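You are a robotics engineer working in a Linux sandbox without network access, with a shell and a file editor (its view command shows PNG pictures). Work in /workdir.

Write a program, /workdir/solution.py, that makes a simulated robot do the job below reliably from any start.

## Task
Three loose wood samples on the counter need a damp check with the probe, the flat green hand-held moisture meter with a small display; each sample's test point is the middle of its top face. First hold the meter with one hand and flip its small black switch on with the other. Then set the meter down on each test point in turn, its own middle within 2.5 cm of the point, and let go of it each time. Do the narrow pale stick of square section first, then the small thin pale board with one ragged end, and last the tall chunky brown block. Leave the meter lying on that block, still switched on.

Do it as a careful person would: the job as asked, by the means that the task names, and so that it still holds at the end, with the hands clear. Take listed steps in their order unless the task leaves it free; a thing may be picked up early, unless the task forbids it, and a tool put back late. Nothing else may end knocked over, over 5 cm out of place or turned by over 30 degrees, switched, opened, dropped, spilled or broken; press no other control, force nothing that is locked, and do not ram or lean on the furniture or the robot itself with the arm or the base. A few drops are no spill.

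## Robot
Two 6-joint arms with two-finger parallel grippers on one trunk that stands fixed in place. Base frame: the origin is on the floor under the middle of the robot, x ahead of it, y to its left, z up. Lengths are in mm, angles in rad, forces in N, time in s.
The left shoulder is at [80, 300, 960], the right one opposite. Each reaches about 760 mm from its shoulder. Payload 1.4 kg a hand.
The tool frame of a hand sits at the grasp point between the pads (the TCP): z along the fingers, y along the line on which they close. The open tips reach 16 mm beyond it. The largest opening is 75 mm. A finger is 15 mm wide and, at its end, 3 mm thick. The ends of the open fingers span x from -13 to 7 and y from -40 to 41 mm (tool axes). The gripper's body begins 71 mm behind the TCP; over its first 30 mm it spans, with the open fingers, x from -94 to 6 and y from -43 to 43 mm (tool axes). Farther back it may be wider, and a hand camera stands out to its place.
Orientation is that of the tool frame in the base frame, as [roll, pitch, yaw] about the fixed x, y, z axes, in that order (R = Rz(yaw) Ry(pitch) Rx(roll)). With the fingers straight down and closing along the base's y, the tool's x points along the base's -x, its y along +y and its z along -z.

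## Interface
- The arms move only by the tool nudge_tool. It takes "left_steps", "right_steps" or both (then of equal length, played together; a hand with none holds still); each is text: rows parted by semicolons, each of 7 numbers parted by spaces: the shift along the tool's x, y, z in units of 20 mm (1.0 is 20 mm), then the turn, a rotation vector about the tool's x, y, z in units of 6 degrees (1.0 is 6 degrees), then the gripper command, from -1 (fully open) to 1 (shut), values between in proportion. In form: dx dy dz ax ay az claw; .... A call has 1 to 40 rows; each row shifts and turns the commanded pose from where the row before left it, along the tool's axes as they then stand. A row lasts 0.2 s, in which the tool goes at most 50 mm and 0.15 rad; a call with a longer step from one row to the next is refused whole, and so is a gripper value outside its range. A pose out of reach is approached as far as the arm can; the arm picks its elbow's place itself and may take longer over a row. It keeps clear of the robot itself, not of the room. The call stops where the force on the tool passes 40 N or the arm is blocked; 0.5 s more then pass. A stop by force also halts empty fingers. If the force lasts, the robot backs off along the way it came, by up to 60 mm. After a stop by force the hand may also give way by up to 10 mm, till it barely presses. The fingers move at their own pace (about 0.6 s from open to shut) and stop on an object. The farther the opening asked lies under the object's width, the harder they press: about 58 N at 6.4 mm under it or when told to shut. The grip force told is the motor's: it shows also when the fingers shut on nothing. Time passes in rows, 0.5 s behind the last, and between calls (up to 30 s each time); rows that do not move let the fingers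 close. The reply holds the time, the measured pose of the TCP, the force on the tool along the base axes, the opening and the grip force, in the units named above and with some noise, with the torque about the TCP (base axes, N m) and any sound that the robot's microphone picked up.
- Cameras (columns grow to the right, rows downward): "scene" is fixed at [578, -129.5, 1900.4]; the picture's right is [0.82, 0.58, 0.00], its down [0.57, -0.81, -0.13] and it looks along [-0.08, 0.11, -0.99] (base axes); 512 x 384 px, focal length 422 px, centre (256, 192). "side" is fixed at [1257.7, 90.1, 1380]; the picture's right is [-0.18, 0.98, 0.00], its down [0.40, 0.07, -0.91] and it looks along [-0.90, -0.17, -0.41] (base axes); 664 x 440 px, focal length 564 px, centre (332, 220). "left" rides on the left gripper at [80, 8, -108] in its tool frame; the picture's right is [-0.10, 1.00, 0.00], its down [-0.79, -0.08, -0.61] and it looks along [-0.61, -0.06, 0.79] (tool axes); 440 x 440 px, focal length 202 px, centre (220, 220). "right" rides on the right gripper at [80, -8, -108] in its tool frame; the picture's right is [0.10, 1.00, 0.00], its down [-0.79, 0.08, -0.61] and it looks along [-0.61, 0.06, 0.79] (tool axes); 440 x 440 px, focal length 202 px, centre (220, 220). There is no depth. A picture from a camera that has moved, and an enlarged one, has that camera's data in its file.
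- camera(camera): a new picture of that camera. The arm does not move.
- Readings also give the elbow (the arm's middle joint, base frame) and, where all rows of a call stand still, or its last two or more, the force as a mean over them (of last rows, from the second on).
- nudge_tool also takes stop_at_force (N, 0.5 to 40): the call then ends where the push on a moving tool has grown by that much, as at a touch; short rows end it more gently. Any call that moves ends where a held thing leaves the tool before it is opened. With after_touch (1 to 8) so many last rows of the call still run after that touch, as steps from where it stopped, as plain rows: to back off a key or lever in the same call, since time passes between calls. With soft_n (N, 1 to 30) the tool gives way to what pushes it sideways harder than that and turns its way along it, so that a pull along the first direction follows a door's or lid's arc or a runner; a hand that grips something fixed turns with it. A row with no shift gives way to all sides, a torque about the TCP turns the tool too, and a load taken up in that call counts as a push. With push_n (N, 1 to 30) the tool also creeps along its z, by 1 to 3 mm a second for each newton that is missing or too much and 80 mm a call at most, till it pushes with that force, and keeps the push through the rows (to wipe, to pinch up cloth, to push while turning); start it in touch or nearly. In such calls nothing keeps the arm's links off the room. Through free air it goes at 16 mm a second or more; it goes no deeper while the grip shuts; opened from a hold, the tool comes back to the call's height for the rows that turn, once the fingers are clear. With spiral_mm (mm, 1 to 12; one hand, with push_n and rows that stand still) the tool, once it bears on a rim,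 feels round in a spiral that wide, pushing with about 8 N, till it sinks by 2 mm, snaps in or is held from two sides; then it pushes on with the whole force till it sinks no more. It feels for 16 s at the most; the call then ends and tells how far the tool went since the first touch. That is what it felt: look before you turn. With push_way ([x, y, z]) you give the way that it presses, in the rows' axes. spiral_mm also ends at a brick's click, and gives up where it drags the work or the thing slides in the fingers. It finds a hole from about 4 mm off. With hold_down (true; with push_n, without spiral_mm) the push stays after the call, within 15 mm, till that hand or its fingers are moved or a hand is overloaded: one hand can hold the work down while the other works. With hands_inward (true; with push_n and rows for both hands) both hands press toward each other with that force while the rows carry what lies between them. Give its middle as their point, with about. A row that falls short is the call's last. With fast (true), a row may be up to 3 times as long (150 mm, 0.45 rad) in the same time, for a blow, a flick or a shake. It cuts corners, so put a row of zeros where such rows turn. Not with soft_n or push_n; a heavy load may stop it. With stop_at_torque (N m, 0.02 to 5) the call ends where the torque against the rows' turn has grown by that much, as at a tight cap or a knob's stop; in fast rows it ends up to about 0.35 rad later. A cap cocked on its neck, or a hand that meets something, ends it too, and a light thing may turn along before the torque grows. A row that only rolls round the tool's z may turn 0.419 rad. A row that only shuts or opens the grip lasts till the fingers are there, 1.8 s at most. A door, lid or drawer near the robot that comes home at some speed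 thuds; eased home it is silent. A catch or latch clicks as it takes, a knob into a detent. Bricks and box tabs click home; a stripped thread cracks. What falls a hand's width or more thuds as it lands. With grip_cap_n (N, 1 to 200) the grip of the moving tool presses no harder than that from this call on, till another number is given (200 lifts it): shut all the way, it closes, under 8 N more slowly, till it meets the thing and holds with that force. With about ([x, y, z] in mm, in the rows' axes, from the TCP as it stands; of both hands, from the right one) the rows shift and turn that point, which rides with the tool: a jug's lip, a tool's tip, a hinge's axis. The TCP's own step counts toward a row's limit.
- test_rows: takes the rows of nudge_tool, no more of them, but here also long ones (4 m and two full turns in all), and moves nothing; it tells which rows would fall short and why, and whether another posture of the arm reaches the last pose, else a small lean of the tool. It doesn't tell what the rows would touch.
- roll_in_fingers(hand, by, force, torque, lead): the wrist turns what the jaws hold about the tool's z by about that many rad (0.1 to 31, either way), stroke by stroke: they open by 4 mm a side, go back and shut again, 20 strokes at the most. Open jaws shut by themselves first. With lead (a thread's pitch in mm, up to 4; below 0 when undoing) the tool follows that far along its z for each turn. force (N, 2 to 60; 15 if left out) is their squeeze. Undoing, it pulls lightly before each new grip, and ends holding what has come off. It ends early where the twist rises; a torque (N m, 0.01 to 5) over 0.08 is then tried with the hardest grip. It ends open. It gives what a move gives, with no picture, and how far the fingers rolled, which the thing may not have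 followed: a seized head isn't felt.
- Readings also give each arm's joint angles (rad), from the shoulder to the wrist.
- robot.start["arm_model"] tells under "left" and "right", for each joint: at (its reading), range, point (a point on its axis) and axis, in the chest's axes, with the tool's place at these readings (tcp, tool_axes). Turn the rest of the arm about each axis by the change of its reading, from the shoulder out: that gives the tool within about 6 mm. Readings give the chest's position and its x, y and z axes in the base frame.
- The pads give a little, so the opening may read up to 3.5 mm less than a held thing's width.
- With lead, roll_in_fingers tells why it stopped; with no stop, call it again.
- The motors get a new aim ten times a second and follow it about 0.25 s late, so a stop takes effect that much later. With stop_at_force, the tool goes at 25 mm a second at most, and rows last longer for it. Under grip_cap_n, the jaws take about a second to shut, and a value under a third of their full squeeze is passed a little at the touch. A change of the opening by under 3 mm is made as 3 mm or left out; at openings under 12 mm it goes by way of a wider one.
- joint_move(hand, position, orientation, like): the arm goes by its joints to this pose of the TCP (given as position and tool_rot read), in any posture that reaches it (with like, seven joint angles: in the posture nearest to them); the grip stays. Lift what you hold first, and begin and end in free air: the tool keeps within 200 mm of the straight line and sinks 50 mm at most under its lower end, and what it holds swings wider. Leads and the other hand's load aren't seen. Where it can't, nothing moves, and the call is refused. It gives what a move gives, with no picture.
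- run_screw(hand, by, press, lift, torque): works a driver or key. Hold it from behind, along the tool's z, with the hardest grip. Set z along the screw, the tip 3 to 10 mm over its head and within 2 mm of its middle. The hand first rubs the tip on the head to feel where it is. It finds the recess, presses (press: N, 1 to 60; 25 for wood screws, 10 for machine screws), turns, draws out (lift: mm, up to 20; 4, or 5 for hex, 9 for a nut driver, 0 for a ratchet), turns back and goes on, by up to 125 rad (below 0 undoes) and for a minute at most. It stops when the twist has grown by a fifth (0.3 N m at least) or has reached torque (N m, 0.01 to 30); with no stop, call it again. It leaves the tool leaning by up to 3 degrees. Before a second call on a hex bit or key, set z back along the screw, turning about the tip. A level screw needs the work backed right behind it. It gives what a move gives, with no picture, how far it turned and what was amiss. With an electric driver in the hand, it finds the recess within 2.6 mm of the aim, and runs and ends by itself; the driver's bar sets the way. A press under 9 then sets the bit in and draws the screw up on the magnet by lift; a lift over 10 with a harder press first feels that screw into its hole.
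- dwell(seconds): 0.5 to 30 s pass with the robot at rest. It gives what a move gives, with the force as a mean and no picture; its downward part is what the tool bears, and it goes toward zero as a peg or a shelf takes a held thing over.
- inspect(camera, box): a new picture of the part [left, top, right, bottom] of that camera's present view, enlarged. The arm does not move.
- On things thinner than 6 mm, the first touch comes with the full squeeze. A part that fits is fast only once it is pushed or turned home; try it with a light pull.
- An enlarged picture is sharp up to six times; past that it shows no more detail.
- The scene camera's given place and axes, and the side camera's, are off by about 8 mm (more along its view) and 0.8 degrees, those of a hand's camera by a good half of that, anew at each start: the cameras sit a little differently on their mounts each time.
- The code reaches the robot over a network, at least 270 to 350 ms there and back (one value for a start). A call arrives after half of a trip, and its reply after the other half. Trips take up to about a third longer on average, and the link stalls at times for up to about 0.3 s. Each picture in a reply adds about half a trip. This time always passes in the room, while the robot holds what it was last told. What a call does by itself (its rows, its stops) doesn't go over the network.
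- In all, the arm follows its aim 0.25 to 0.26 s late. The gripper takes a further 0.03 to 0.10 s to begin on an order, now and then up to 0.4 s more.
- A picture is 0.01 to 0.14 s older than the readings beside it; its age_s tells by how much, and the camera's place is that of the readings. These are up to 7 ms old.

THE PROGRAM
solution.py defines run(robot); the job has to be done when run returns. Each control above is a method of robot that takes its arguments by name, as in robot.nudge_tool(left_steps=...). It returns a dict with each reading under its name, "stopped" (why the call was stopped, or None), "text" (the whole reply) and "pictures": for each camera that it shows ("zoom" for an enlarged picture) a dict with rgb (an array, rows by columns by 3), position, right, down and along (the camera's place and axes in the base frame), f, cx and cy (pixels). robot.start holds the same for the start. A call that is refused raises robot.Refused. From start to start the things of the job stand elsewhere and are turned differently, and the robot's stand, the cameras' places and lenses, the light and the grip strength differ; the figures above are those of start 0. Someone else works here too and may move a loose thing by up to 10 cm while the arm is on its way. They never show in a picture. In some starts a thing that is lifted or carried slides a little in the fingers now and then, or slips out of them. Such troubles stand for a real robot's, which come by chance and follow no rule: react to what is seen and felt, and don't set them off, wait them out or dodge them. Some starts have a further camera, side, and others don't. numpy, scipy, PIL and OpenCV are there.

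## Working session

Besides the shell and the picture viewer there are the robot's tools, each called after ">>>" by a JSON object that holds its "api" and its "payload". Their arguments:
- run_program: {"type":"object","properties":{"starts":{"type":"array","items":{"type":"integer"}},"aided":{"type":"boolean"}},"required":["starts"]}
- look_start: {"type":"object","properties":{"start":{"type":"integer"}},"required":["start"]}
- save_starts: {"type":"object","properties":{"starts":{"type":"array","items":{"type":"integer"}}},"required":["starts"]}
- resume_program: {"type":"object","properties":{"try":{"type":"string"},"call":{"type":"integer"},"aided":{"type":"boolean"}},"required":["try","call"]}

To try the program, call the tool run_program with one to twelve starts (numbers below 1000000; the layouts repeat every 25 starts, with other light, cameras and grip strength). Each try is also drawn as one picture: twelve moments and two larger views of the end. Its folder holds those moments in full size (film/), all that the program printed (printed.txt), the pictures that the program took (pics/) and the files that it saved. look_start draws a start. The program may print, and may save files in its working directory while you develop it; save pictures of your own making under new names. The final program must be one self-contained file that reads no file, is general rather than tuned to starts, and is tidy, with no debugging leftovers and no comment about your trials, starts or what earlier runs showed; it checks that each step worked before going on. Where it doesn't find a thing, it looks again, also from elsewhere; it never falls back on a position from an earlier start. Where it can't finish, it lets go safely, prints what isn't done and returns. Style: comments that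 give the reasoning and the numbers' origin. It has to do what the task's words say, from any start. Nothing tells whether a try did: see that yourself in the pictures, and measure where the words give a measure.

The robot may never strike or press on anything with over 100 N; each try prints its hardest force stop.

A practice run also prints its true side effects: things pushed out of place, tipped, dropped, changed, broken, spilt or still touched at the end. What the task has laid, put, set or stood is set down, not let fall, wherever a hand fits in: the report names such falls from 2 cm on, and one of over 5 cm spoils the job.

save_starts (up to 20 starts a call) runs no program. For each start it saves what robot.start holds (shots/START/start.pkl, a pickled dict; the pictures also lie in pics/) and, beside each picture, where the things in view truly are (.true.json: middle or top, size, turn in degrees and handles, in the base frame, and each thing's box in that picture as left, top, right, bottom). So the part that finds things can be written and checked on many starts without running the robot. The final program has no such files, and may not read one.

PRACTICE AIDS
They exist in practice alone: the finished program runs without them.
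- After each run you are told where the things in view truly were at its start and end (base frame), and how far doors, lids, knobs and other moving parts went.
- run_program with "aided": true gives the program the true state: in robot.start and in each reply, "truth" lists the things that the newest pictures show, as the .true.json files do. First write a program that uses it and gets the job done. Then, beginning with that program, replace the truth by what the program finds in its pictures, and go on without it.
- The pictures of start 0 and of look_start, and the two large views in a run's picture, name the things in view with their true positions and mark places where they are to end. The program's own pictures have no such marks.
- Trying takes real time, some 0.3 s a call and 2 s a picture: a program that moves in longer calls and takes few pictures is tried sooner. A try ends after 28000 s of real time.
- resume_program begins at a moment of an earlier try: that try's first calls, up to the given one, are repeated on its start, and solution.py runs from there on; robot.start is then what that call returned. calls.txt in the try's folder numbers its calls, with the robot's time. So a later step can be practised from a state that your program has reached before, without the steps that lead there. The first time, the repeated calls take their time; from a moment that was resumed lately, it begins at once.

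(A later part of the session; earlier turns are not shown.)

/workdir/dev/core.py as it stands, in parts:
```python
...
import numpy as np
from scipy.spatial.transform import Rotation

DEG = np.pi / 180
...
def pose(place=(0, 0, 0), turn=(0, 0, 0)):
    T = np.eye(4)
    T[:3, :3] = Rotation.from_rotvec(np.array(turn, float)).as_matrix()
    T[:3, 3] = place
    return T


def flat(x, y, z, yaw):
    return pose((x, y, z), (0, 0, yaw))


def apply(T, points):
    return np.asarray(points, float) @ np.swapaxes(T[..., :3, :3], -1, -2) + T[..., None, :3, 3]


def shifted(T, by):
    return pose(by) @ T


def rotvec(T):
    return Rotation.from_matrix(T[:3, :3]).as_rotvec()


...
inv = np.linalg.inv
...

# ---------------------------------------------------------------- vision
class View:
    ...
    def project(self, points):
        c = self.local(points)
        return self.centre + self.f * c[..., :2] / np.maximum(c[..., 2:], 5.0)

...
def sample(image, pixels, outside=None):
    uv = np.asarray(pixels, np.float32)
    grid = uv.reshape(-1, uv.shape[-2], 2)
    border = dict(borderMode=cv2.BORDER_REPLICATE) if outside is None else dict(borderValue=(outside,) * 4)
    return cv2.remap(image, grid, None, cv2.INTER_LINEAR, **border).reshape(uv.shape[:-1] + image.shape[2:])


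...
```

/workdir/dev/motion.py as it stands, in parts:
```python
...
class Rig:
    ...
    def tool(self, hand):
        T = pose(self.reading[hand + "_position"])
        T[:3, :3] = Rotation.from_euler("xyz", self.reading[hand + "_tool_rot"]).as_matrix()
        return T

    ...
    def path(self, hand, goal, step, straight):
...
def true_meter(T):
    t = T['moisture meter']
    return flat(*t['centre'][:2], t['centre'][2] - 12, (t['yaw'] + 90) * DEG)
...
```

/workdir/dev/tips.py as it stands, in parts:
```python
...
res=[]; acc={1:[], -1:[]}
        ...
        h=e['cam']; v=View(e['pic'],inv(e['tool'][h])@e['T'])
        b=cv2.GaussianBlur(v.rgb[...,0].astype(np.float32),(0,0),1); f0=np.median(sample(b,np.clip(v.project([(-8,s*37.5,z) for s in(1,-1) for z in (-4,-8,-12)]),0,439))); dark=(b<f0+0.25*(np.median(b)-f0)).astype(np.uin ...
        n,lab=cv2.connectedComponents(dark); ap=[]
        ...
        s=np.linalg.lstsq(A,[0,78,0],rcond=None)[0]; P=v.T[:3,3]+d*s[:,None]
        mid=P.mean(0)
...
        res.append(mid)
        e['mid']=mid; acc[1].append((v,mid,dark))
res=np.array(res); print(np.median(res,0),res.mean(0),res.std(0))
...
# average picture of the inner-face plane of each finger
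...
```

View /workdir/dev/t.png

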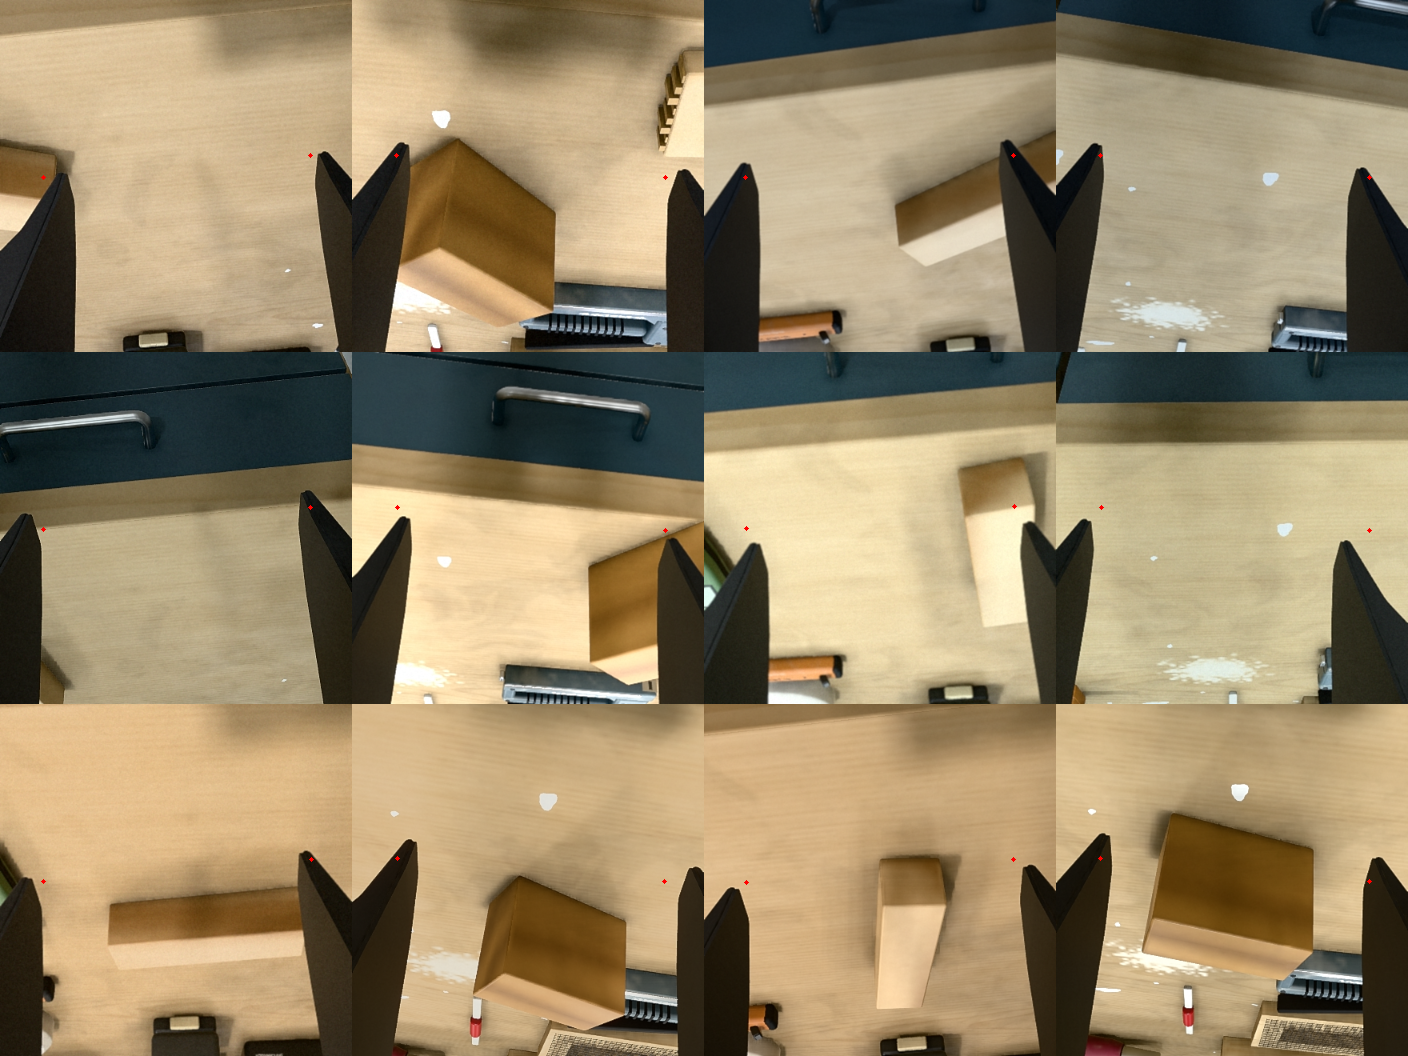

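```bash
cd /workdir/dev; python3 - <<'E'
s=open('tips.py').read()
s=s.replace("b=np.exp(v.bright)-20; dark=(b<0.55*np.median(b)).astype(np.uint8)","b=cv2.GaussianBlur(v.rgb[...,0].astype(np.float32),(0,0),1); f0=np.median(sample(b,np.clip(v.project([(-8,s*37.5,z) for s in(1,-1) for z in (-4,-8,-12)]),0,439))); dark=(b<f0+0.25*(np.median(b)-f0)).astype(np.uint8)")
s=s.replace("mid=P.mean(0); res.append(mid); print(f[8:-8],h,mid.round(1),(P[0]-P[1]).round(1))","mid=P.mean(0)\n        if abs((P[0]-P[1])[0])>1: print('bad',f,h); continue\n        res.append(mid)")
s=s.replace("m=np.median(res,0); m[1]=0","m=np.mean(res,0); m[1]=0; print(res.round(1).tolist())")
open('tips.py','w').write(s)
E
python3 tips.py 2>&1 | grep -v -e Warn -e nanmed
```

```text
bad ../runs/006_start10/log.pkl right
bad ../runs/006_start11/log.pkl left
bad ../runs/006_start12/log.pkl left
bad ../runs/006_start3/log.pkl right
bad ../runs/006_start5/log.pkl left
bad ../runs/006_start6/log.pkl left
bad ../runs/006_start6/log.pkl right
bad ../runs/006_start7/log.pkl left
bad ../runs/006_start7/log.pkl right
bad ../runs/006_start9/log.pkl right
[ 5.88157576 -0.60289937 14.44998195] [ 6.53181568 -0.252341   14.86381221] [3.80390314 1.78047765 3.39275025]
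[[2.2, -1.0, 11.9], [1.4, -0.8, 18.7], [12.6, -0.4, 9.9], [10.3, 2.6, 11.7], [11.6, 0.8, 17.4], [11.9, -2.1, 12.4], [2.9, 1.8, 13.7], [4.0, -1.8, 17.5], [3.0, 2.6, 15.2], [3.6, -3.3, 16.8], [6.6, 1.4, 12.0], [6.1, -1.0, 21.0], [5.6, -2.2, 19.1], [9.6, -0.1, 11.0]]
```

View /workdir/dev/t.png

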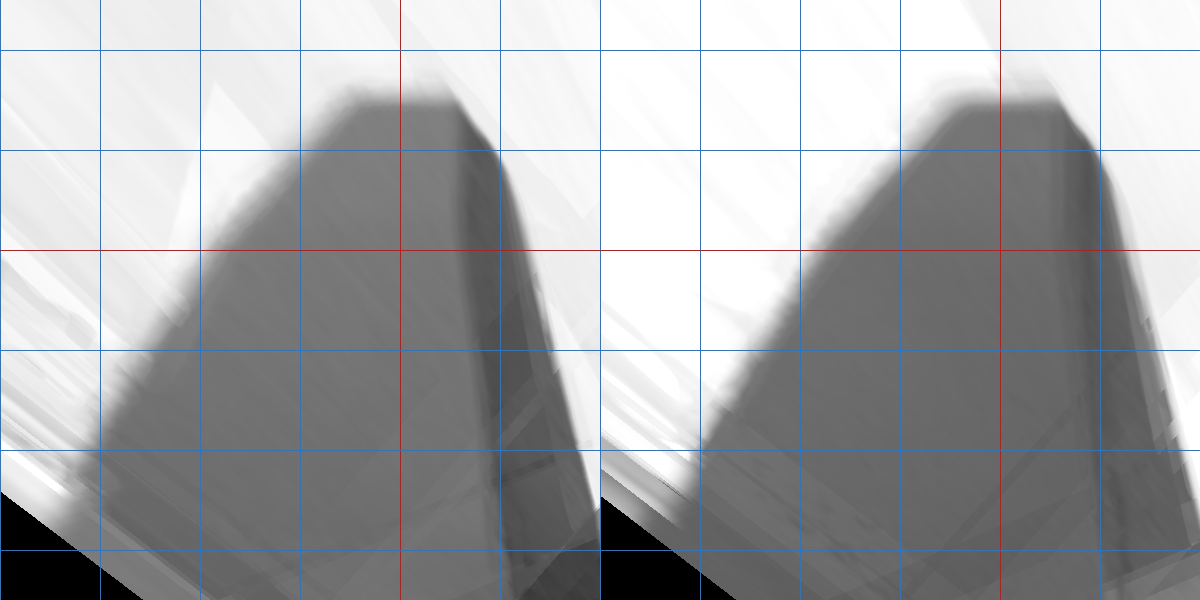

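```bash
cd /workdir/dev; cat > cs.py <<'E'
from core import *
from kin import truth
import glob
N=('pale offcut','rough trim block','oak block')
rows={n:[] for n in N}; cnt=[]
for f in sorted(glob.glob('../runs/006_*/log.pkl')):
    L=pickle.load(open(f,'rb')); e=[e for e in L if e['tag']=='scene'][0]; v=View(e['pic']); T={t['name']:t for t in e['truth']}
    lg=np.log(v.rgb.astype(np.float32)+10)
    X,Y=np.meshgrid(np.arange(520,700,5),np.arange(-350,400,5))
    c=np.median(sample(lg,v.project(np.stack([X,Y,0*X+900],-1))).reshape(-1,3),0); cnt.append((c[0]-c[1],c[1]-c[2],np.exp(c.mean())))
    for n in N:
        t=T[n]; s=np.array(t['size']); b=t['box'] if 'box' in t else None
        P=flat(*t['centre'][:2],900+s[2],t['yaw']*DEG)
        X,Y=np.meshgrid(np.linspace(-.3,.3,9)*s[0],np.linspace(-.25,.25,9)*s[1])
        px=v.project(apply(P,np.stack([X,Y,0*X],-1)))
        allpx=v.project(apply(P,[(a*s[0]/2,b_*s[1]/2,-c_*s[2]) for a in(-1,1) for b_ in(-1,1) for c_ in (0,1)]))
        if b is not None: px+= (np.array(b[:2])+b[2:])/2-.5-(allpx.min(0)+allpx.max(0))/2
        d=np.median(sample(lg,px).reshape(-1,3),0)-c
        rows[n].append((d[0]-d[1],d[1]-d[2],d.mean()))
print(t)
print(np.array(cnt).round(2).T)
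for n in N: print(n); print(np.array(rows[n]).round(2).T)
E
python3 cs.py
```

```text
{'name': 'oak block', 'centre': [604.0, -288.0, 940.0], 'size': [100.0, 51.0, 80.0], 'yaw': -112.0, 'tilt': 0, 'foot_top_z': [900.0, 980.0]}
[[1.0000e-01 9.0000e-02 1.0000e-01 1.3000e-01 1.0000e-01 1.4000e-01
  1.0000e-01 9.0000e-02 8.0000e-02 1.0000e-01 7.0000e-02 1.4000e-01]
 [2.6000e-01 2.4000e-01 2.1000e-01 2.7000e-01 2.3000e-01 2.6000e-01
  2.4000e-01 2.5000e-01 2.4000e-01 2.4000e-01 1.9000e-01 2.4000e-01]
 [2.0138e+02 1.7184e+02 1.8980e+02 1.7626e+02 1.7284e+02 1.5923e+02
  2.1279e+02 2.0420e+02 2.0226e+02 2.0053e+02 1.9358e+02 1.8932e+02]]
pale offcut
[[-0.02 -0.02 -0.02 -0.01 -0.02 -0.02 -0.01  0.01 -0.02  0.   -0.03 -0.03]
 [-0.02 -0.03 -0.03 -0.03 -0.04 -0.04 -0.01  0.05 -0.02  0.02 -0.04 -0.06]
 [ 0.08  0.24  0.16  0.23  0.19  0.25  0.08 -0.23  0.1  -0.06  0.18  0.13]]
rough trim block
[[-0.02 -0.01 -0.01 -0.01 -0.01 -0.01 -0.02 -0.   -0.01 -0.02 -0.02 -0.03]
 [-0.04 -0.01 -0.01 -0.01 -0.01 -0.01 -0.04 -0.01 -0.02 -0.05 -0.   -0.04]
 [ 0.14  0.21  0.17  0.23  0.18  0.25  0.09 -0.09  0.12  0.14  0.18  0.13]]
oak block
[[ 0.07  0.07  0.05  0.1   0.06  0.07  0.05  0.15  0.07  0.08  0.07  0.09]
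 [ 0.02  0.04 -0.01  0.13  0.04  0.02 -0.02  0.34  0.01  0.07  0.05  0.06]
 [-0.06  0.06 -0.02 -0.19 -0.01  0.03 -0.03 -0.57 -0.03 -0.05 -0.04 -0.08]]
```

```bash
cd /workdir; python3 -c "
import pickle,cv2,numpy as np,sys
ims=[]
for s in [1,5,8,10,12]:
    L=pickle.load(open(f'runs/006_start{s}/log.pkl','rb'))
    for k in ('scene pale offcut','scene rough trim block','scene oak block','hand pale offcut','hand rough trim block','hand oak block'):
        e=[e for e in L if e['tag']==k][0]
        ims.append(cv2.resize(e['pic']['rgb'][:,:,::-1],(280,240),interpolation=cv2.INTER_AREA))
cv2.imwrite('dev/t2.png',np.vstack([np.hstack(ims[i:i+6]) for i in range(0,30,6)]))
"
```

```text
(no output)
```

View /workdir/dev/t2.png

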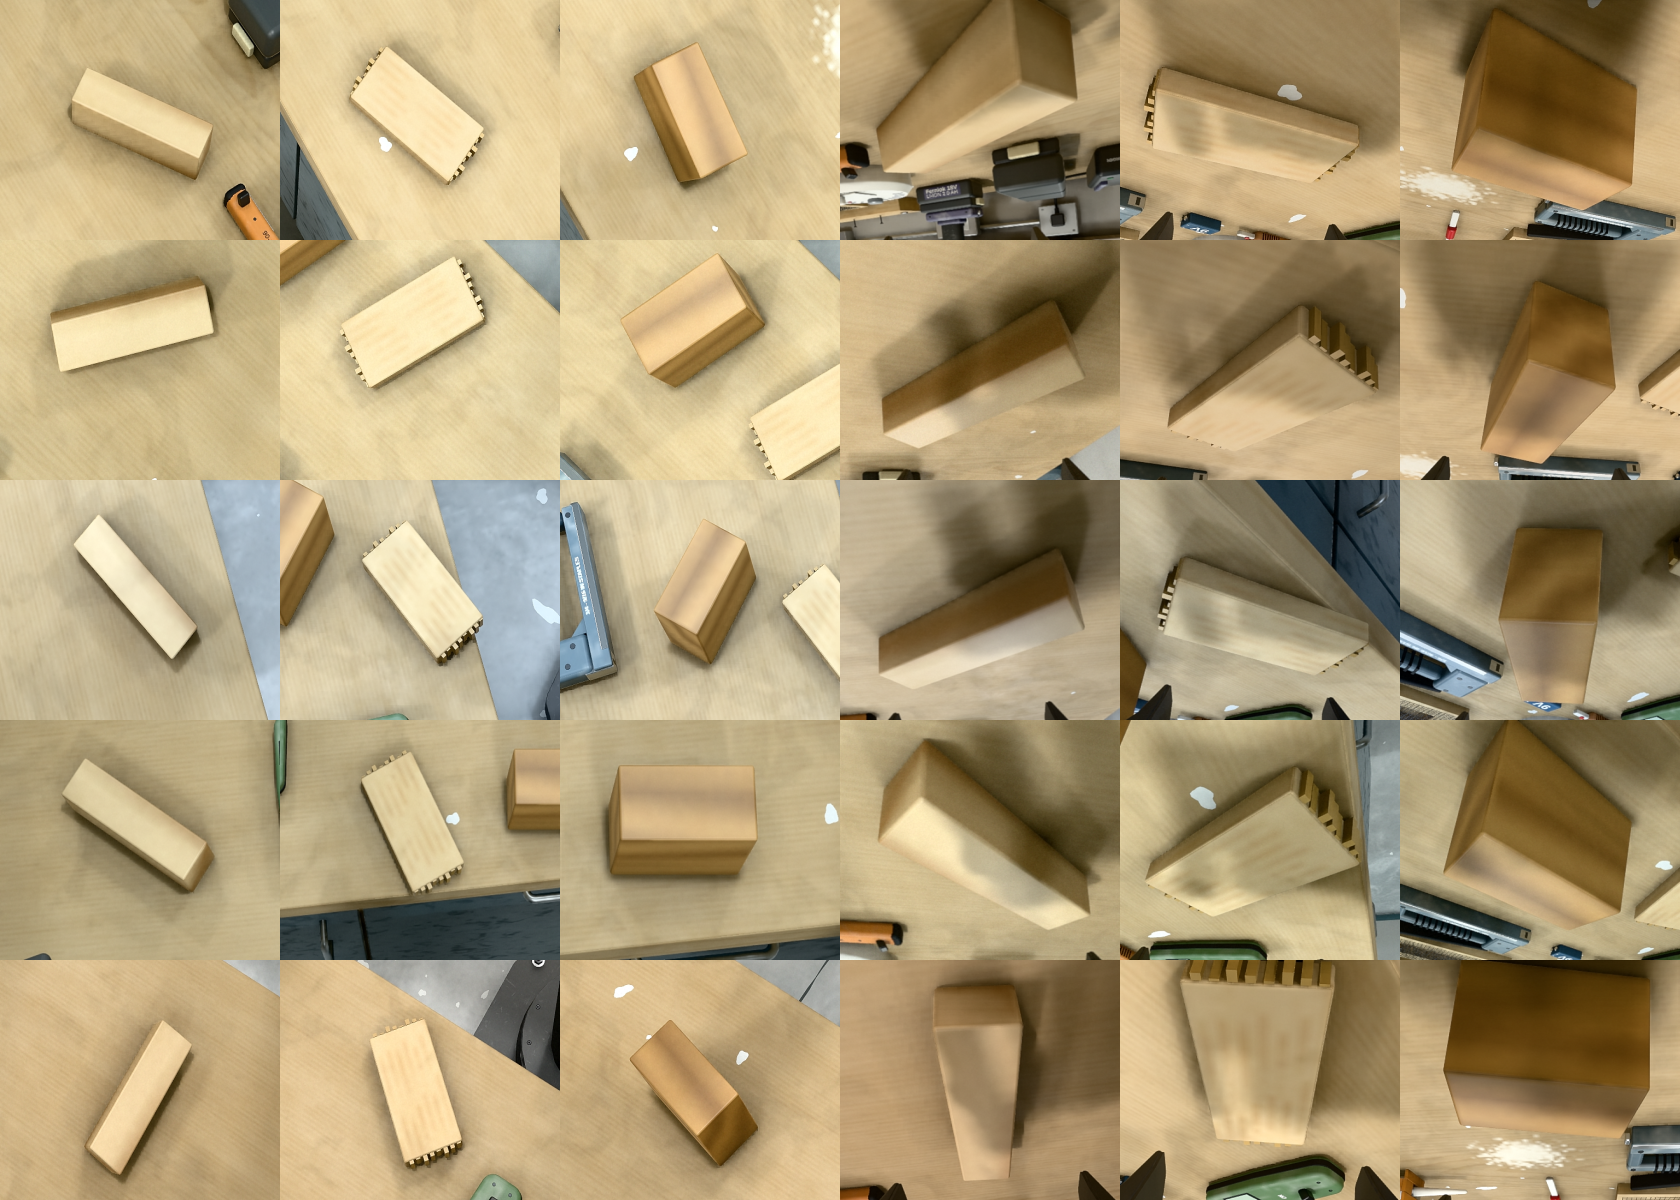

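```bash
cd /workdir/dev; mkdir -p old; cp core.py motion.py old/; python3 - <<'E'
s=open('core.py').read()
head=s[:s.index('# ---------------------------------------------------------------- vision')]
head=head.replace("import pickle\n","").replace("from scipy.spatial.transform import Rotation","from scipy.ndimage import maximum_filter, uniform_filter1d\nfrom scipy.spatial.transform import Rotation")
open('p1_geometry.py','w').write(head.rstrip()+"\n")
E
cat > p2_vision.py <<'E'


# ---------------------------------------------------------------- shapes
def meter_ring(inset, z):
    rear = [(-61 + (11 - inset) * np.cos(a), 10.3 + (11 - inset) * np.sin(a), z) for a in np.linspace(np.pi, 1.65, 6)]
    front = [(49 + (9 - inset) * np.cos(a), 17 + (9 - inset) * np.sin(a), z) for a in np.linspace(np.pi / 2, 0, 6)]
    half = np.array(rear + [(-6, 26 - inset, z)] + front)
    return np.vstack([half, half[::-1] * (1, -1, 1)])


SHELL = np.vstack([meter_ring(*ring) for ring in ((0, 13.5), (0, 19), (0.7, 21.5), (2.5, 23.3), (5, 24))])
DISPLAY = np.array([(5.5, -19, 24.5), (31.7, -19, 24.5), (31.7, 19, 24.5), (5.5, 19, 24.5)])
FINGER_OUTLINE = np.array([(-32.5, 37.5, -20), (-19.5, 37.5, 1), (-10.5, 37.5, 11.3), (-5.5, 37.5, 16), (5, 37.5, 16),
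                           (9.5, 37.5, 10.3), (12.5, 37.5, 1.3), (16, 37.5, -14)])
SIZE = {"stick": (140.0, 38.0, 38.0), "board": (110.0, 60.0, 19.0), "block": (100.0, 51.0, 80.0)}


def box_corners(size, grow=0.0):
    """Corners of a box whose frame is the middle of its top face."""
    x, y = size[0] / 2 + grow, size[1] / 2 + grow
    return np.array([(a * x, b * y, z) for z in (0, -size[2]) for a, b in ((1, 1), (-1, 1), (-1, -1), (1, -1))])


# ---------------------------------------------------------------- pictures
def sample(image, pixels, outside=None):
    uv = np.asarray(pixels, np.float32)
    border = dict(borderMode=cv2.BORDER_REPLICATE) if outside is None else dict(borderValue=(outside,) * 4)
    values = cv2.remap(image, uv.reshape(-1, uv.shape[-2], 2), None, cv2.INTER_LINEAR, **border)
    return values.reshape(uv.shape[:-1] + image.shape[2:])


class View:
    def __init__(self, picture, T=None):
        self.rgb = picture["rgb"]
        self.f, self.centre = picture["f"], np.array([picture["cx"], picture["cy"]]) - 0.5
        self.T = T
        if T is None:
            self.T = pose(picture["position"])
            self.T[:3, :3] = Rotation.from_matrix(np.array([picture[k] for k in ("right", "down", "along")]).T).as_matrix()
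        soft = cv2.GaussianBlur(self.rgb.astype(np.float32), (0, 0), 1.0)
        r, g, b = cv2.split(soft)
        self.tone = np.log(soft + 20)
        self.green = (g - np.maximum(r, b)) / (g + 30)
        self.hidden = np.zeros(g.shape, np.uint8)

    def local(self, points):
        return (np.asarray(points, float) - self.T[:3, 3]) @ self.T[:3, :3]

    def project(self, points):
        c = self.local(points)
        return self.centre + self.f * c[..., :2] / np.maximum(c[..., 2:], 5.0)

    def on_plane(self, pixels, z):
        d = (np.asarray(pixels, float) - self.centre) / self.f
        rays = np.concatenate([d, np.ones_like(d[..., :1])], -1) @ self.T[:3, :3].T
        return self.T[:3, 3] + rays * (z - self.T[2, 3]) / rays[..., 2:]

    def per_mm(self, T):
        return self.f / max(self.local(T[:3, 3])[2], 50)

    def hide(self, points):
        ring = cv2.convexHull(np.round(self.project(points)).astype(np.int32))
        cv2.fillConvexPoly(self.hidden, ring, 255)

    def free(self, pixels):
        return sample(self.hidden, pixels, 255) == 0

    def green_step(self, outer, inner):
        low, high = (np.clip(sample(self.green, px), -0.03, 0.10) for px in (outer, inner))
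        return (high - low) / 0.10

    def bright_step(self, outer, inner):
        return (sample(self.tone, inner) - sample(self.tone, outer)).mean(-1) / 0.7

    def dark_step(self, outer, inner):
        return (sample(self.tone, outer) - sample(self.tone, inner))[..., 0] / 0.7

    def faint_step(self, outer, inner):
        step = uniform_filter1d(sample(self.tone, outer) - sample(self.tone, inner), 3, axis=0)
        size = np.linalg.norm(step, axis=-1)
        return size / (size + 0.08)


def along(view, T, line, closed=False):
    """Points every 5 px along a line of the model, with their normals in the picture."""
    line = np.vstack([line, line[:1]]) if closed else line
    steps = np.diff(view.project(apply(T, line)), axis=0)
    length = np.linalg.norm(steps, axis=1) + 1e-6
    marks = np.r_[0, np.cumsum(np.minimum(length, 2000))]
    s = np.arange(2.5, marks[-1], 5)
    k = np.searchsorted(marks, s, "right") - 1
    share = (s - marks[k]) / np.diff(marks)[k]
    return line[k] + share[:, None] * np.diff(line, axis=0)[k], steps[k, ::-1] * (1, -1) / length[k, None]


def outline(view, T, vertices):
    order = cv2.convexHull(view.project(apply(T, vertices)).astype(np.float32), returnPoints=False)[:, 0]
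    return along(view, T, vertices[order], closed=True)


def meter_edges(view, T):
    yield (*outline(view, T, SHELL), view.green_step)
    eye = apply(inv(T), [view.T[:3, 3]])[0] - DISPLAY.mean(0)
    if eye[2] > 0.12 * np.linalg.norm(eye):
        yield (*outline(view, T, DISPLAY), view.bright_step)


def finger_edges(view, T):
    yield (*along(view, T, FINGER_OUTLINE), view.dark_step)
    yield (*along(view, T, FINGER_OUTLINE[::-1] * (1, -1, 1)), view.dark_step)


def box_edges(size):
    corners = box_corners(size)

    def edges(view, T):
        eye = apply(inv(T), [view.T[:3, 3]])[0]
        faces = [eye[1] > size[1] / 2, eye[0] < -size[0] / 2, eye[1] < -size[1] / 2, eye[0] > size[0] / 2]
        for i in range(4):
            j = (i + 1) % 4
            for a, b, seen in ((i, j, True), (i + 4, j + 4, faces[i]), (i, i + 4, faces[i] or faces[i - 1])):
                if seen:
                    yield (*along(view, T, corners[[a, b]]), view.faint_step)
    return edges


def search(view, T, edges, span, count=3):
    """The `count` best poses that shifting the model across the picture by up to `span` mm gives."""
    per_mm = view.per_mm(T)
    stride = max(1.5 * per_mm, 1.5)
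    n = int(span * per_mm / stride)
    shifts = stride * np.mgrid[-n:n + 1, -n:n + 1].reshape(2, -1).T
    score = np.zeros(len(shifts))
    for points, normals, contrast in edges(view, T):
        if len(points):
            px, off = view.project(apply(T, points))[:, None] + shifts, stride * normals[:, None]
            score += np.where(view.free(px), np.clip(contrast(px + off, px - off), 0, 1), 0.25).sum(0)
    peaks = np.flatnonzero(score == maximum_filter(score.reshape(2 * n + 1, -1), 5).ravel())
    return [shifted(T, view.T[:3, :2] @ shifts[k] / per_mm) for k in peaks[np.argsort(-score[peaks])[:count]]]


def find_steps(view, T, edges, reach):
    found = []
    offsets = np.arange(-np.ceil(reach) - 2, np.ceil(reach) + 2.5)
    for points, normals, contrast in edges(view, T):
        px = view.project(apply(T, points))
        keep = view.free(px + 2 * normals) & view.free(px - 2 * normals) if len(px) else []
        if not np.any(keep):
            continue
        points, normals, px = points[keep], normals[keep], px[keep]
        across = px[:, None] + offsets[:, None] * normals[:, None]
        step = contrast(across + 1.25 * normals[:, None], across - 1.25 * normals[:, None])
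        k = 2 + (step * np.exp(-0.5 * (offsets / reach) ** 2))[:, 2:-2].argmax(1)
        near = np.maximum(np.take_along_axis(step, k[:, None] + np.arange(-2, 3), 1), 1e-3)
        offset = offsets[k] + near ** 4 @ np.arange(-2, 3) / (near ** 4).sum(1)
        found.append((points, normals, px + offset[:, None] * normals, np.clip(near[:, 2] / 0.5, 0, 1)))
    return [np.concatenate(part) for part in zip(*found)]


def fit(view, T, edges, guess, doubt):
    """Pull the model's edges onto the picture's. Returns the pose and the share of edge points that agree."""
    per_mm = view.per_mm(T)
    prior = 1 / np.square(doubt)
    for reach in (6, 4, 3, 2, 1.5, 1):
        reach = max(reach * per_mm, 2.5)
        steps = find_steps(view, T, edges, reach)
        if not steps:
            return T, 0.0
        points, normals, seen, strength = steps
        scale = max(reach / 3, 1.0)
        for _ in range(3):
            c = view.local(apply(T, points))
            miss = ((seen - view.project(apply(T, points))) * normals).sum(1)
            pull = view.f / c[:, 2:] * np.c_[normals, -(normals * c[:, :2]).sum(1) / c[:, 2]]
            pull = pull @ view.T[:3, :3].T @ T[:3, :3]
            J = np.c_[pull, np.cross(points, pull)]
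            weight = strength / (1 + (miss / scale) ** 2) ** 2 / (8 * scale ** 2)
            off = inv(guess) @ T
            d = np.linalg.solve(J.T @ (J * weight[:, None]) + np.diag(prior),
                                J.T @ (weight * miss) - prior * np.r_[off[:3, 3], rotvec(off)])
            T = T @ pose(d[:3], d[3:])
    return T, (strength * (np.abs(miss) < max(1.5, 0.7 * per_mm))).sum() / (len(miss) + 10)


def locate(view, guess, edges, span, doubt):
    starts = search(view, guess, edges, span) if span else [guess]
    return max((fit(view, T, edges, guess, doubt) for T in starts), key=lambda found: found[1])
E
cat > dbg.py <<'E'
import pickle, glob, time
def draw(view, T, edges, k=2, text=''):
    im = cv2.resize(view.rgb[:, :, ::-1].copy(), None, fx=k, fy=k, interpolation=cv2.INTER_CUBIC)
    m=cv2.resize(view.hidden, im.shape[1::-1]) > 0; im[m, 0] = np.maximum(im[m,0],110)
    for points, normals, _ in edges(view, T):
        for u in view.project(apply(T, points)):
            if abs(u).max()<5000: cv2.circle(im, tuple(int(round((x + .5) * k - .5)) for x in u), 1, (0, 0, 255), -1)
    cv2.putText(im,text,(4,16),0,.55,(255,0,255),2)
    return im
def tile(ims,cols,w,name='t.png',h=None):
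    ims=[cv2.resize(i,(w,h or int(w*ims[0].shape[0]/ims[0].shape[1])),interpolation=cv2.INTER_AREA) for i in ims]
    while len(ims)%cols: ims.append(0*ims[0])
    cv2.imwrite(name,np.vstack([np.hstack(ims[i:i+cols]) for i in range(0,len(ims),cols)]))
TRUE={'stick':'pale offcut','board':'rough trim block','block':'oak block','meter':'moisture meter'}
def true_pose(tr,name):
    t=[t for t in tr if t['name']==TRUE[name]]
    if not t: return None
    t=t[0]
    if name=='meter': return flat(*t['centre'][:2], t['centre'][2] - 12, (t['yaw'] + 90) * DEG)
    return flat(*t['centre'][:2],t['foot_top_z'][1],t['yaw']*DEG)
def six(D): return np.r_[D[:3,3],rotvec(D)/DEG].round(1)
np.set_printoptions(suppress=True,linewidth=200,precision=2)
E
cat > lib.py <<'E'
import glob as _g, os as _o
_d=_o.path.dirname(_o.path.abspath(__file__))
for _f in sorted(_g.glob(_d+'/p[0-9]_*.py'))+[_d+'/dbg.py']: exec(compile(open(_f).read(),_f,'exec'))
E
cat > t_tips.py <<'E'
from lib import *
res=[];ims=[]
for f in sorted(glob.glob('../runs/006_*/log.pkl')):
    for e in pickle.load(open(f,'rb')):
        if e['tag']!='tips': continue
        h=e['cam']; v=View(e['pic'],inv(e['tool'][h])@e['T'])
        T,good=locate(v,np.eye(4),finger_edges,14,[6,6,6,.008,.008,.008])
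        res.append(np.r_[six(T),good]); ims.append(draw(v,T,finger_edges,1,f'{good:.2f}'))
res=np.array(res); print(res); print(res.mean(0),res.std(0)); tile(ims[:8],4,400)
E
python3 t_tips.py
```

```text
[[-2.9  -1.4  -3.7  -0.   -0.    0.1   0.8 ]
 [-4.1  -0.7   2.8  -0.2  -0.    0.1   0.83]
 [ 6.6  -0.7  -6.6   0.   -0.1  -0.1   0.85]
 [-4.4  -5.2  -2.8  -0.    0.    0.    0.85]
 [-2.8   4.3   2.8  -0.   -0.   -0.    0.92]
 [ 4.4   2.5  -4.1  -0.4  -0.    0.3   0.89]
 [-3.4   4.2   0.8  -0.1   0.    0.1   0.52]
 [ 5.3   1.    1.3  -0.1  -0.    0.1   0.8 ]
 [ 6.4  -2.4  -3.6   0.1  -0.   -0.1   0.87]
 [-2.2   2.   -1.8  -0.   -0.    0.    0.8 ]
 [-1.1  -1.8   1.4   0.2  -0.   -0.1   0.76]
 [ 5.   -4.1  -6.6   0.   -0.   -0.    0.79]
 [-2.5   2.3  -0.9  -0.   -0.    0.    0.85]
 [-2.   -3.1   0.1  -0.   -0.    0.1   0.89]
 [-1.4   5.4   1.2  -0.   -0.   -0.    0.8 ]
 [ 0.9   1.6  -3.7  -0.1  -0.    0.    0.85]
 [-3.3   2.7  -5.8  -0.1  -0.    0.1   0.84]
 [-6.8  -5.5   1.2  -0.   -0.   -0.    0.88]
 [ 3.5  -2.8  -4.7   0.3  -0.   -0.2   0.8 ]
 [ 7.3   4.8  -5.3  -0.3  -0.    0.2   0.87]
 [ 0.4  -1.1   4.9   0.2  -0.   -0.1   0.84]
 [-0.2  -2.2   2.9  -0.2  -0.    0.1   0.83]
 [ 3.7  -0.3  -4.8   0.1  -0.   -0.1   0.86]
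 [ 5.5  -6.   -5.6   0.   -0.   -0.    0.84]]
[ 0.5  -0.27 -1.69 -0.02 -0.    0.02  0.83] [4.09 3.28 3.42 0.15 0.02 0.11 0.07]
```

View /workdir/dev/t.png

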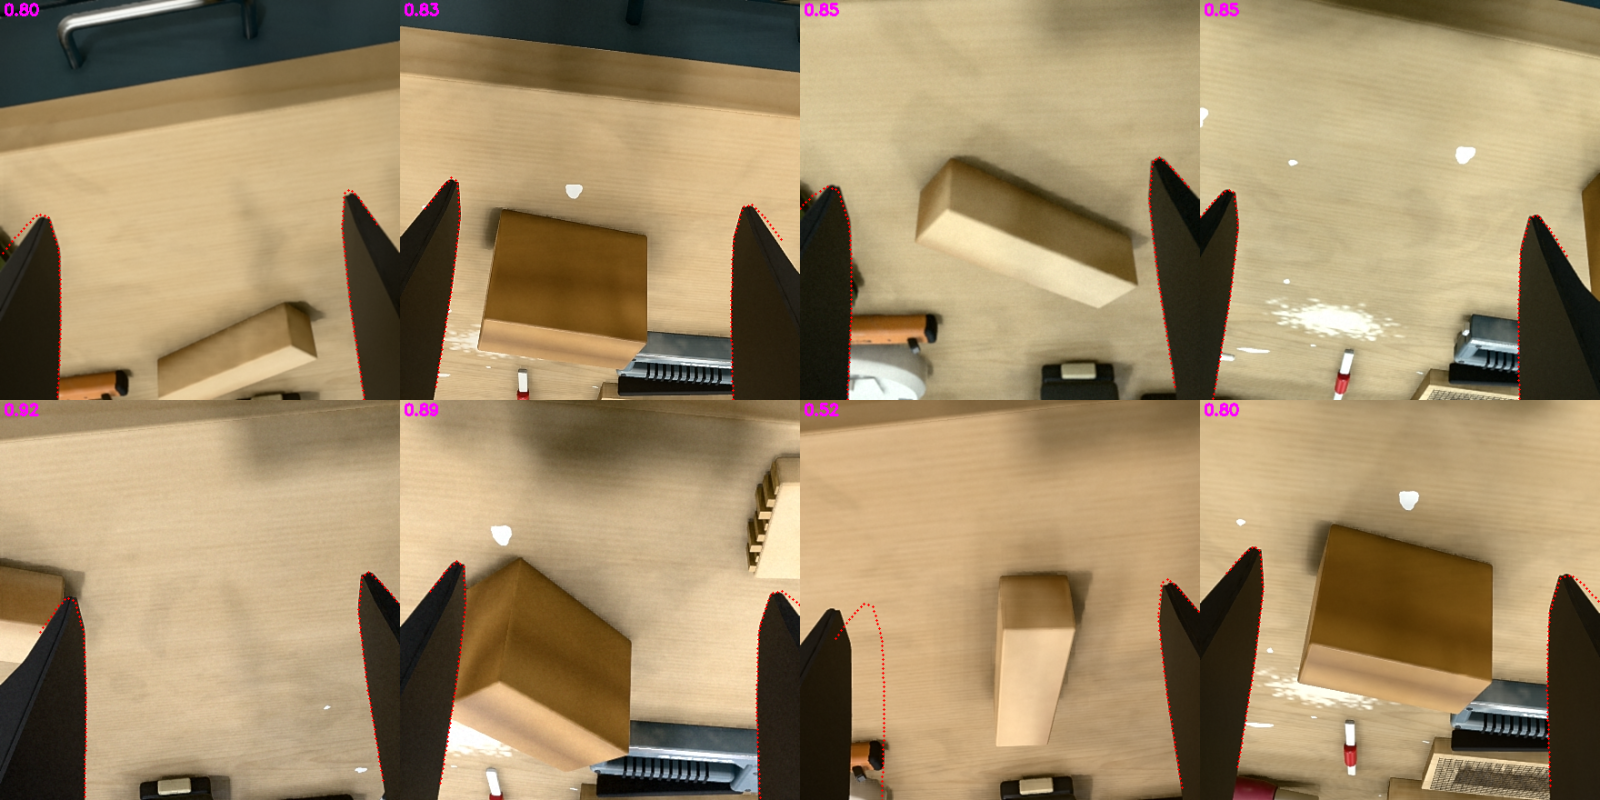

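```bash
cd /workdir/dev; python3 - <<'E'
s=open('p2_vision.py').read()
s=s.replace('''def search(view, T, edges, span, count=3):''','''def search(view, T, edges, span, count=2):''')
s=s.replace('''    starts = search(view, guess, edges, span) if span else [guess]
''','''    ray = guess[:3, 3] - view.T[:3, 3]
    starts = [T for k in (-0.06, 0, 0.06) for T in search(view, shifted(guess, k * ray), edges, span)] if span else [guess]
''')
open('p2_vision.py','w').write(s)
E
cat > t_tips2.py <<'E'
import lib
from lib import *
V=[]
for f in sorted(glob.glob('../runs/006_*/log.pkl')):
    for e in pickle.load(open(f,'rb')):
        if e['tag']!='tips': continue
        h=e['cam']; v=View(e['pic'],inv(e['tool'][h])@e['T'])
        T,good=locate(v,np.eye(4),finger_edges,14,[6,6,6,.008,.008,.008]); V.append([v,T])
F=np.array([(-32.5, 37.5, -20), (-19.5, 37.5, 1), (-10.5, 37.5, 11.3), (-5.5, 37.5, 16), (4.5, 37.5, 16),(4.5,39.5,15.5),(5.5,42,0),(6,45,-20)])
def cost(F):
    lib.FINGER_OUTLINE=F; c=0
    for v,T in V:
        s=[np.clip(k(px+1.2*n,px-1.2*n)[0],0,1) for p,n,k in finger_edges(v,T) for px in [v.project(apply(T,p))[None]]]
        c+=np.concatenate(s).mean()
    return c/len(V)
for it in range(4):
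    for i,j in [(5,1),(6,1),(7,1),(0,0),(1,0),(2,0),(3,0),(4,0),(5,0)]:
        best=max((cost(F+d*(np.arange(8)==i)[:,None]*(np.arange(3)==j)),d) for d in np.arange(-1.5,1.6,.25)); F[i,j]+=best[1]
    lib.FINGER_OUTLINE=F; g=[]
    for a in V:
        a[1],good=fit(a[0],a[1],finger_edges,np.eye(4),[6,6,6,.008,.008,.008]); g.append(good)
    print(best[0],F.tolist(),np.mean([six(T) for v,T in V],0),np.mean(g),min(g))
print(np.std([six(T) for v,T in V],0))
E
python3 t_tips2.py
```

```text
0.7351373 [[-32.5, 37.5, -20.0], [-19.25, 37.5, 1.0], [-10.5, 37.5, 11.3], [-5.5, 37.5, 16.0], [5.75, 37.5, 16.0], [4.5, 41.0, 15.5], [5.5, 43.0, 0.0], [6.0, 45.5, -20.0]] [ 0.79 -0.41 -2.18 -0.02 -0.04  0.02] 0.8853767 0.82750463
0.7628754 [[-32.5, 37.5, -20.0], [-19.25, 37.5, 1.0], [-10.25, 37.5, 11.3], [-6.0, 37.5, 16.0], [5.75, 37.5, 16.0], [4.75, 41.0, 15.5], [5.5, 43.0, 0.0], [6.0, 45.75, -20.0]] [ 0.71 -0.42 -2.23 -0.02 -0.05  0.02] 0.8883861 0.8267171
0.7606332 [[-32.25, 37.5, -20.0], [-19.25, 37.5, 1.0], [-10.25, 37.5, 11.3], [-6.0, 37.5, 16.0], [5.75, 37.5, 16.0], [4.75, 41.0, 15.5], [5.5, 43.0, 0.0], [6.0, 45.75, -20.0]] [ 0.69 -0.4  -2.2  -0.02 -0.04  0.02] 0.8880245 0.82839656
0.7616214 [[-32.25, 37.5, -20.0], [-19.25, 37.5, 1.0], [-10.0, 37.5, 11.3], [-6.0, 37.5, 16.0], [5.75, 37.5, 16.0], [4.75, 41.0, 15.5], [5.5, 43.0, 0.0], [6.0, 45.75, -20.0]] [ 0.69 -0.4  -2.13 -0.02 -0.04  0.02] 0.8877692 0.8282833
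[4.19 3.17 4.12 0.14 0.05 0.09]
```

```bash
cd /workdir/dev; python3 - <<'E'
s=open('p2_vision.py').read()
a=s.index('FINGER_OUTLINE = '); b=s.index('SIZE = ')
s=s[:a]+'''FINGER_OUTLINE = np.array([(-32.3, 38, -20), (-19.3, 38, 1), (-10.2, 38, 11.3), (-6, 38, 16), (5.7, 38, 16),
                           (4.7, 41.5, 15.5), (5.5, 43.5, 0), (6, 46.2, -20)])
'''+s[b:]
open('p2_vision.py','w').write(s)
E
cat > t_hand.py <<'E'
from lib import *
ims=[]; R={n:[] for n in TRUE}
for f in sorted(glob.glob('../runs/006_*/log.pkl')):
    L=pickle.load(open(f,'rb')); mount={}
    for e in L:
        h=e['cam']
        if e['tag']=='tips':
            v=View(e['pic'],inv(e['tool'][h])@e['T'])
            T,good=locate(v,np.eye(4),finger_edges,14,[6,6,6,.008,.008,.008]); mount[h]=inv(T)@v.T
        if e['tag'].startswith('hand'):
            n=[k for k in TRUE if TRUE[k]==e['tag'][5:]][0]; G=true_pose(e['truth'],n)
            if G is None: continue
            v=View(e['pic'],e['tool'][h]@mount[h]); ed=meter_edges if n=='meter' else box_edges(SIZE[n])
            t0=time.time(); T,good=locate(v,G,ed,25,[12,12,12,.05,.05,.05]); t0=time.time()-t0
            true=G@inv(T)@e['tool'][h]; err=np.r_[(true-e['tool'][h])[:3,3],rotvec(true@inv(e['tool'][h]))/DEG]
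            R[n].append(np.r_[int(f.split('start')[1][:-8]),err,good,(T-G)[:3,3]]); ims.append(draw(v,T,ed,1,f'{good:.2f}'))
for n in R: print(n); print(np.array(R[n]).round(1))
print(t0)
tile(ims[:24],6,280)
E
python3 t_hand.py
```

```text
stick
[[  1.   -0.5  -1.7  -2.4   3.    2.5   0.5   0.9   3.6  -2.5   4.6]
 [ 10.   -2.7  -2.1   1.5  -2.7  -0.3   2.1   0.9   2.6   4.6  -1.1]
 [ 11.    5.5   4.   -7.8   1.5  -0.8   2.4   0.8  -7.1  -7.1   7.8]
 [ 12.   -1.6   2.    2.3   0.5   1.1   0.5   0.9   3.2  -3.1  -1.5]
 [ 13.   -2.9  -1.3 -10.    1.2   3.4   1.6   0.9   6.7  -1.3  12.7]
 [  3.   -3.1  -4.2  15.7   0.8  -2.7   0.9   0.8  -1.6   2.4 -17. ]
 [  4.   -3.4  -0.2  -2.7   1.6   3.7   1.2   0.8   8.   -2.8   5.6]
 [  5.   -5.    0.3  -1.9   2.4   2.9  -3.5   0.8   8.1  -1.2   3.3]
 [  6.   -3.1   2.2   5.8  -0.1  -0.2   0.1   1.    2.8  -2.1  -5.9]
 [  7.   -1.7   3.5   5.2  -2.9  -0.1   2.8   0.9   1.1  -1.1  -5.6]
 [  8.   -4.1  -5.2  -3.4   1.2   3.2   0.5   0.8   8.3   3.3   5.6]
 [  9.   -2.7   4.1  -5.9   4.5   2.6  -0.6   0.8   6.1  -9.4   8.1]]
board
[[  1.    0.1  -4.2   5.2  -0.3   0.1   1.1   0.9   0.6   4.1  -5. ]
 [ 10.    8.3  11.7   2.3  -0.8  -0.2   2.1   0.7  -7.8 -10.9  -2. ]
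 [ 11.    0.5  -2.3  -4.3  -1.2   0.1  -1.8   0.9  -0.9   4.9   4.7]
 [ 12.    0.7   9.6   9.8   1.4  -3.1  -1.3   0.8  -5.8 -11.3 -11.3]
 [ 13.   -1.1   8.5   2.5  -2.3   0.   -0.5   0.8   1.   -4.8  -1.9]
 [  3.   -3.4   8.5  18.    1.3   0.3  -2.2   0.9   3.3  -9.5 -18.2]
 [  4.   -4.5   2.1  -6.1  -2.3   3.2   1.3   0.8   8.6  -0.1   8.5]
 [  5.    4.1  -5.3  -2.1  -1.3   2.4  -1.5   0.8  -1.2   7.9   3.7]
 [  6.    3.8   0.9  -3.2   0.6   2.5  -1.9   0.7  -1.2  -1.    3.9]
 [  7.    1.1  10.3  10.2  -0.7  -2.7   0.2   0.8  -5.4  -9.3 -11.5]
 [  8.   -7.7   2.6   4.8  -5.4   1.9   1.9   0.8  11.3   4.   -1.4]
 [  9.    2.7  -2.7   4.   -0.9   2.3  -0.6   0.8   0.6   4.4  -2.4]]
block
[[  1.   -3.8  -2.4   6.2  -0.3  -1.    0.4   1.    2.4   2.6  -6.8]
 [ 10.   -3.3   2.1   8.1  -2.8  -2.8   3.4   1.   -0.3   0.2  -9.2]
 [ 11.   -4.8   0.3  -0.6   0.1   0.2  -1.5   0.9   5.1   0.7   0.7]
 [ 12.   -5.9   2.1  12.2  -0.8  -4.3  -1.8   0.9  -0.7   0.4 -15.1]
 [ 13.   -7.    2.8   4.3  -1.   -0.8   0.9   0.9   5.7  -2.1  -5.1]
 [  3.    8.5  -5.3 -18.    1.1   1.4   0.6   0.7  -6.9   3.8  18.3]
 [  4.   -3.8  -0.8  -6.7  -0.6   3.6   1.5   1.    8.1   0.4   9.2]
 [  5.   -4.5  -1.5  -1.   -0.1   0.9  -2.5   0.9   5.5   3.6   1.6]
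 [  6.   -4.4  -1.6   1.6   3.8   2.9  -3.1   1.    8.   -1.8  -0.3]
 [  7.   -4.7   2.1   7.7  -4.1  -2.8  -0.2   1.    0.3   4.3  -9.6]
 [  8.   -0.1  -4.9  -2.2  -2.5   0.2   3.3   0.9   2.    6.    3.5]
 [  9.   -3.6   2.6   0.3   0.5  -0.1  -1.    1.    3.7  -2.6  -0.3]]
meter
[[  1.   -1.3   1.8   3.3   1.6   1.2  -2.1   0.8   2.4  -0.7  -1.8]
 [ 10.   -0.   -1.2   1.7  -1.5   2.2   2.2   0.9   3.4   1.9  -0.2]
 [ 11.   -1.6  -0.6   0.4   1.9   0.3   2.    0.9   2.1  -3.8  -0.2]
 [ 12.   -1.3  -0.2   3.4   1.2   0.8   0.3   0.9   2.5  -2.   -2.8]
 [ 13.   -1.    1.8  -6.6   1.7   2.7   1.1   0.9   4.7  -5.    8.5]
 [  3.   -8.   -8.9  13.9  -1.7  -2.3  -0.4   0.9   3.9  12.2 -15.2]
 [  4.    0.1   3.8  -7.4   2.2   2.5  -0.1   0.9   3.3  -6.8   9.2]
 [  5.   -1.9   1.3  -0.9   3.9   2.2  -3.3   0.9   5.2  -4.8   2.5]
 [  6.   -1.6  -2.1   3.3  -0.2  -0.3  -0.    0.9   1.2   2.3  -3.4]
 [  7.   -2.9  -5.2   6.6  -0.3   0.3   3.6   0.8   3.6   3.3  -6.4]
 [  8.   -0.6   4.1  -3.8   2.7   2.2  -1.1   0.9   3.7  -7.1   5.5]
 [  9.   -0.1   7.5  -6.6   3.5   3.1  -1.    0.7   4.5 -11.7   9.2]]
0.1390976905822754
```

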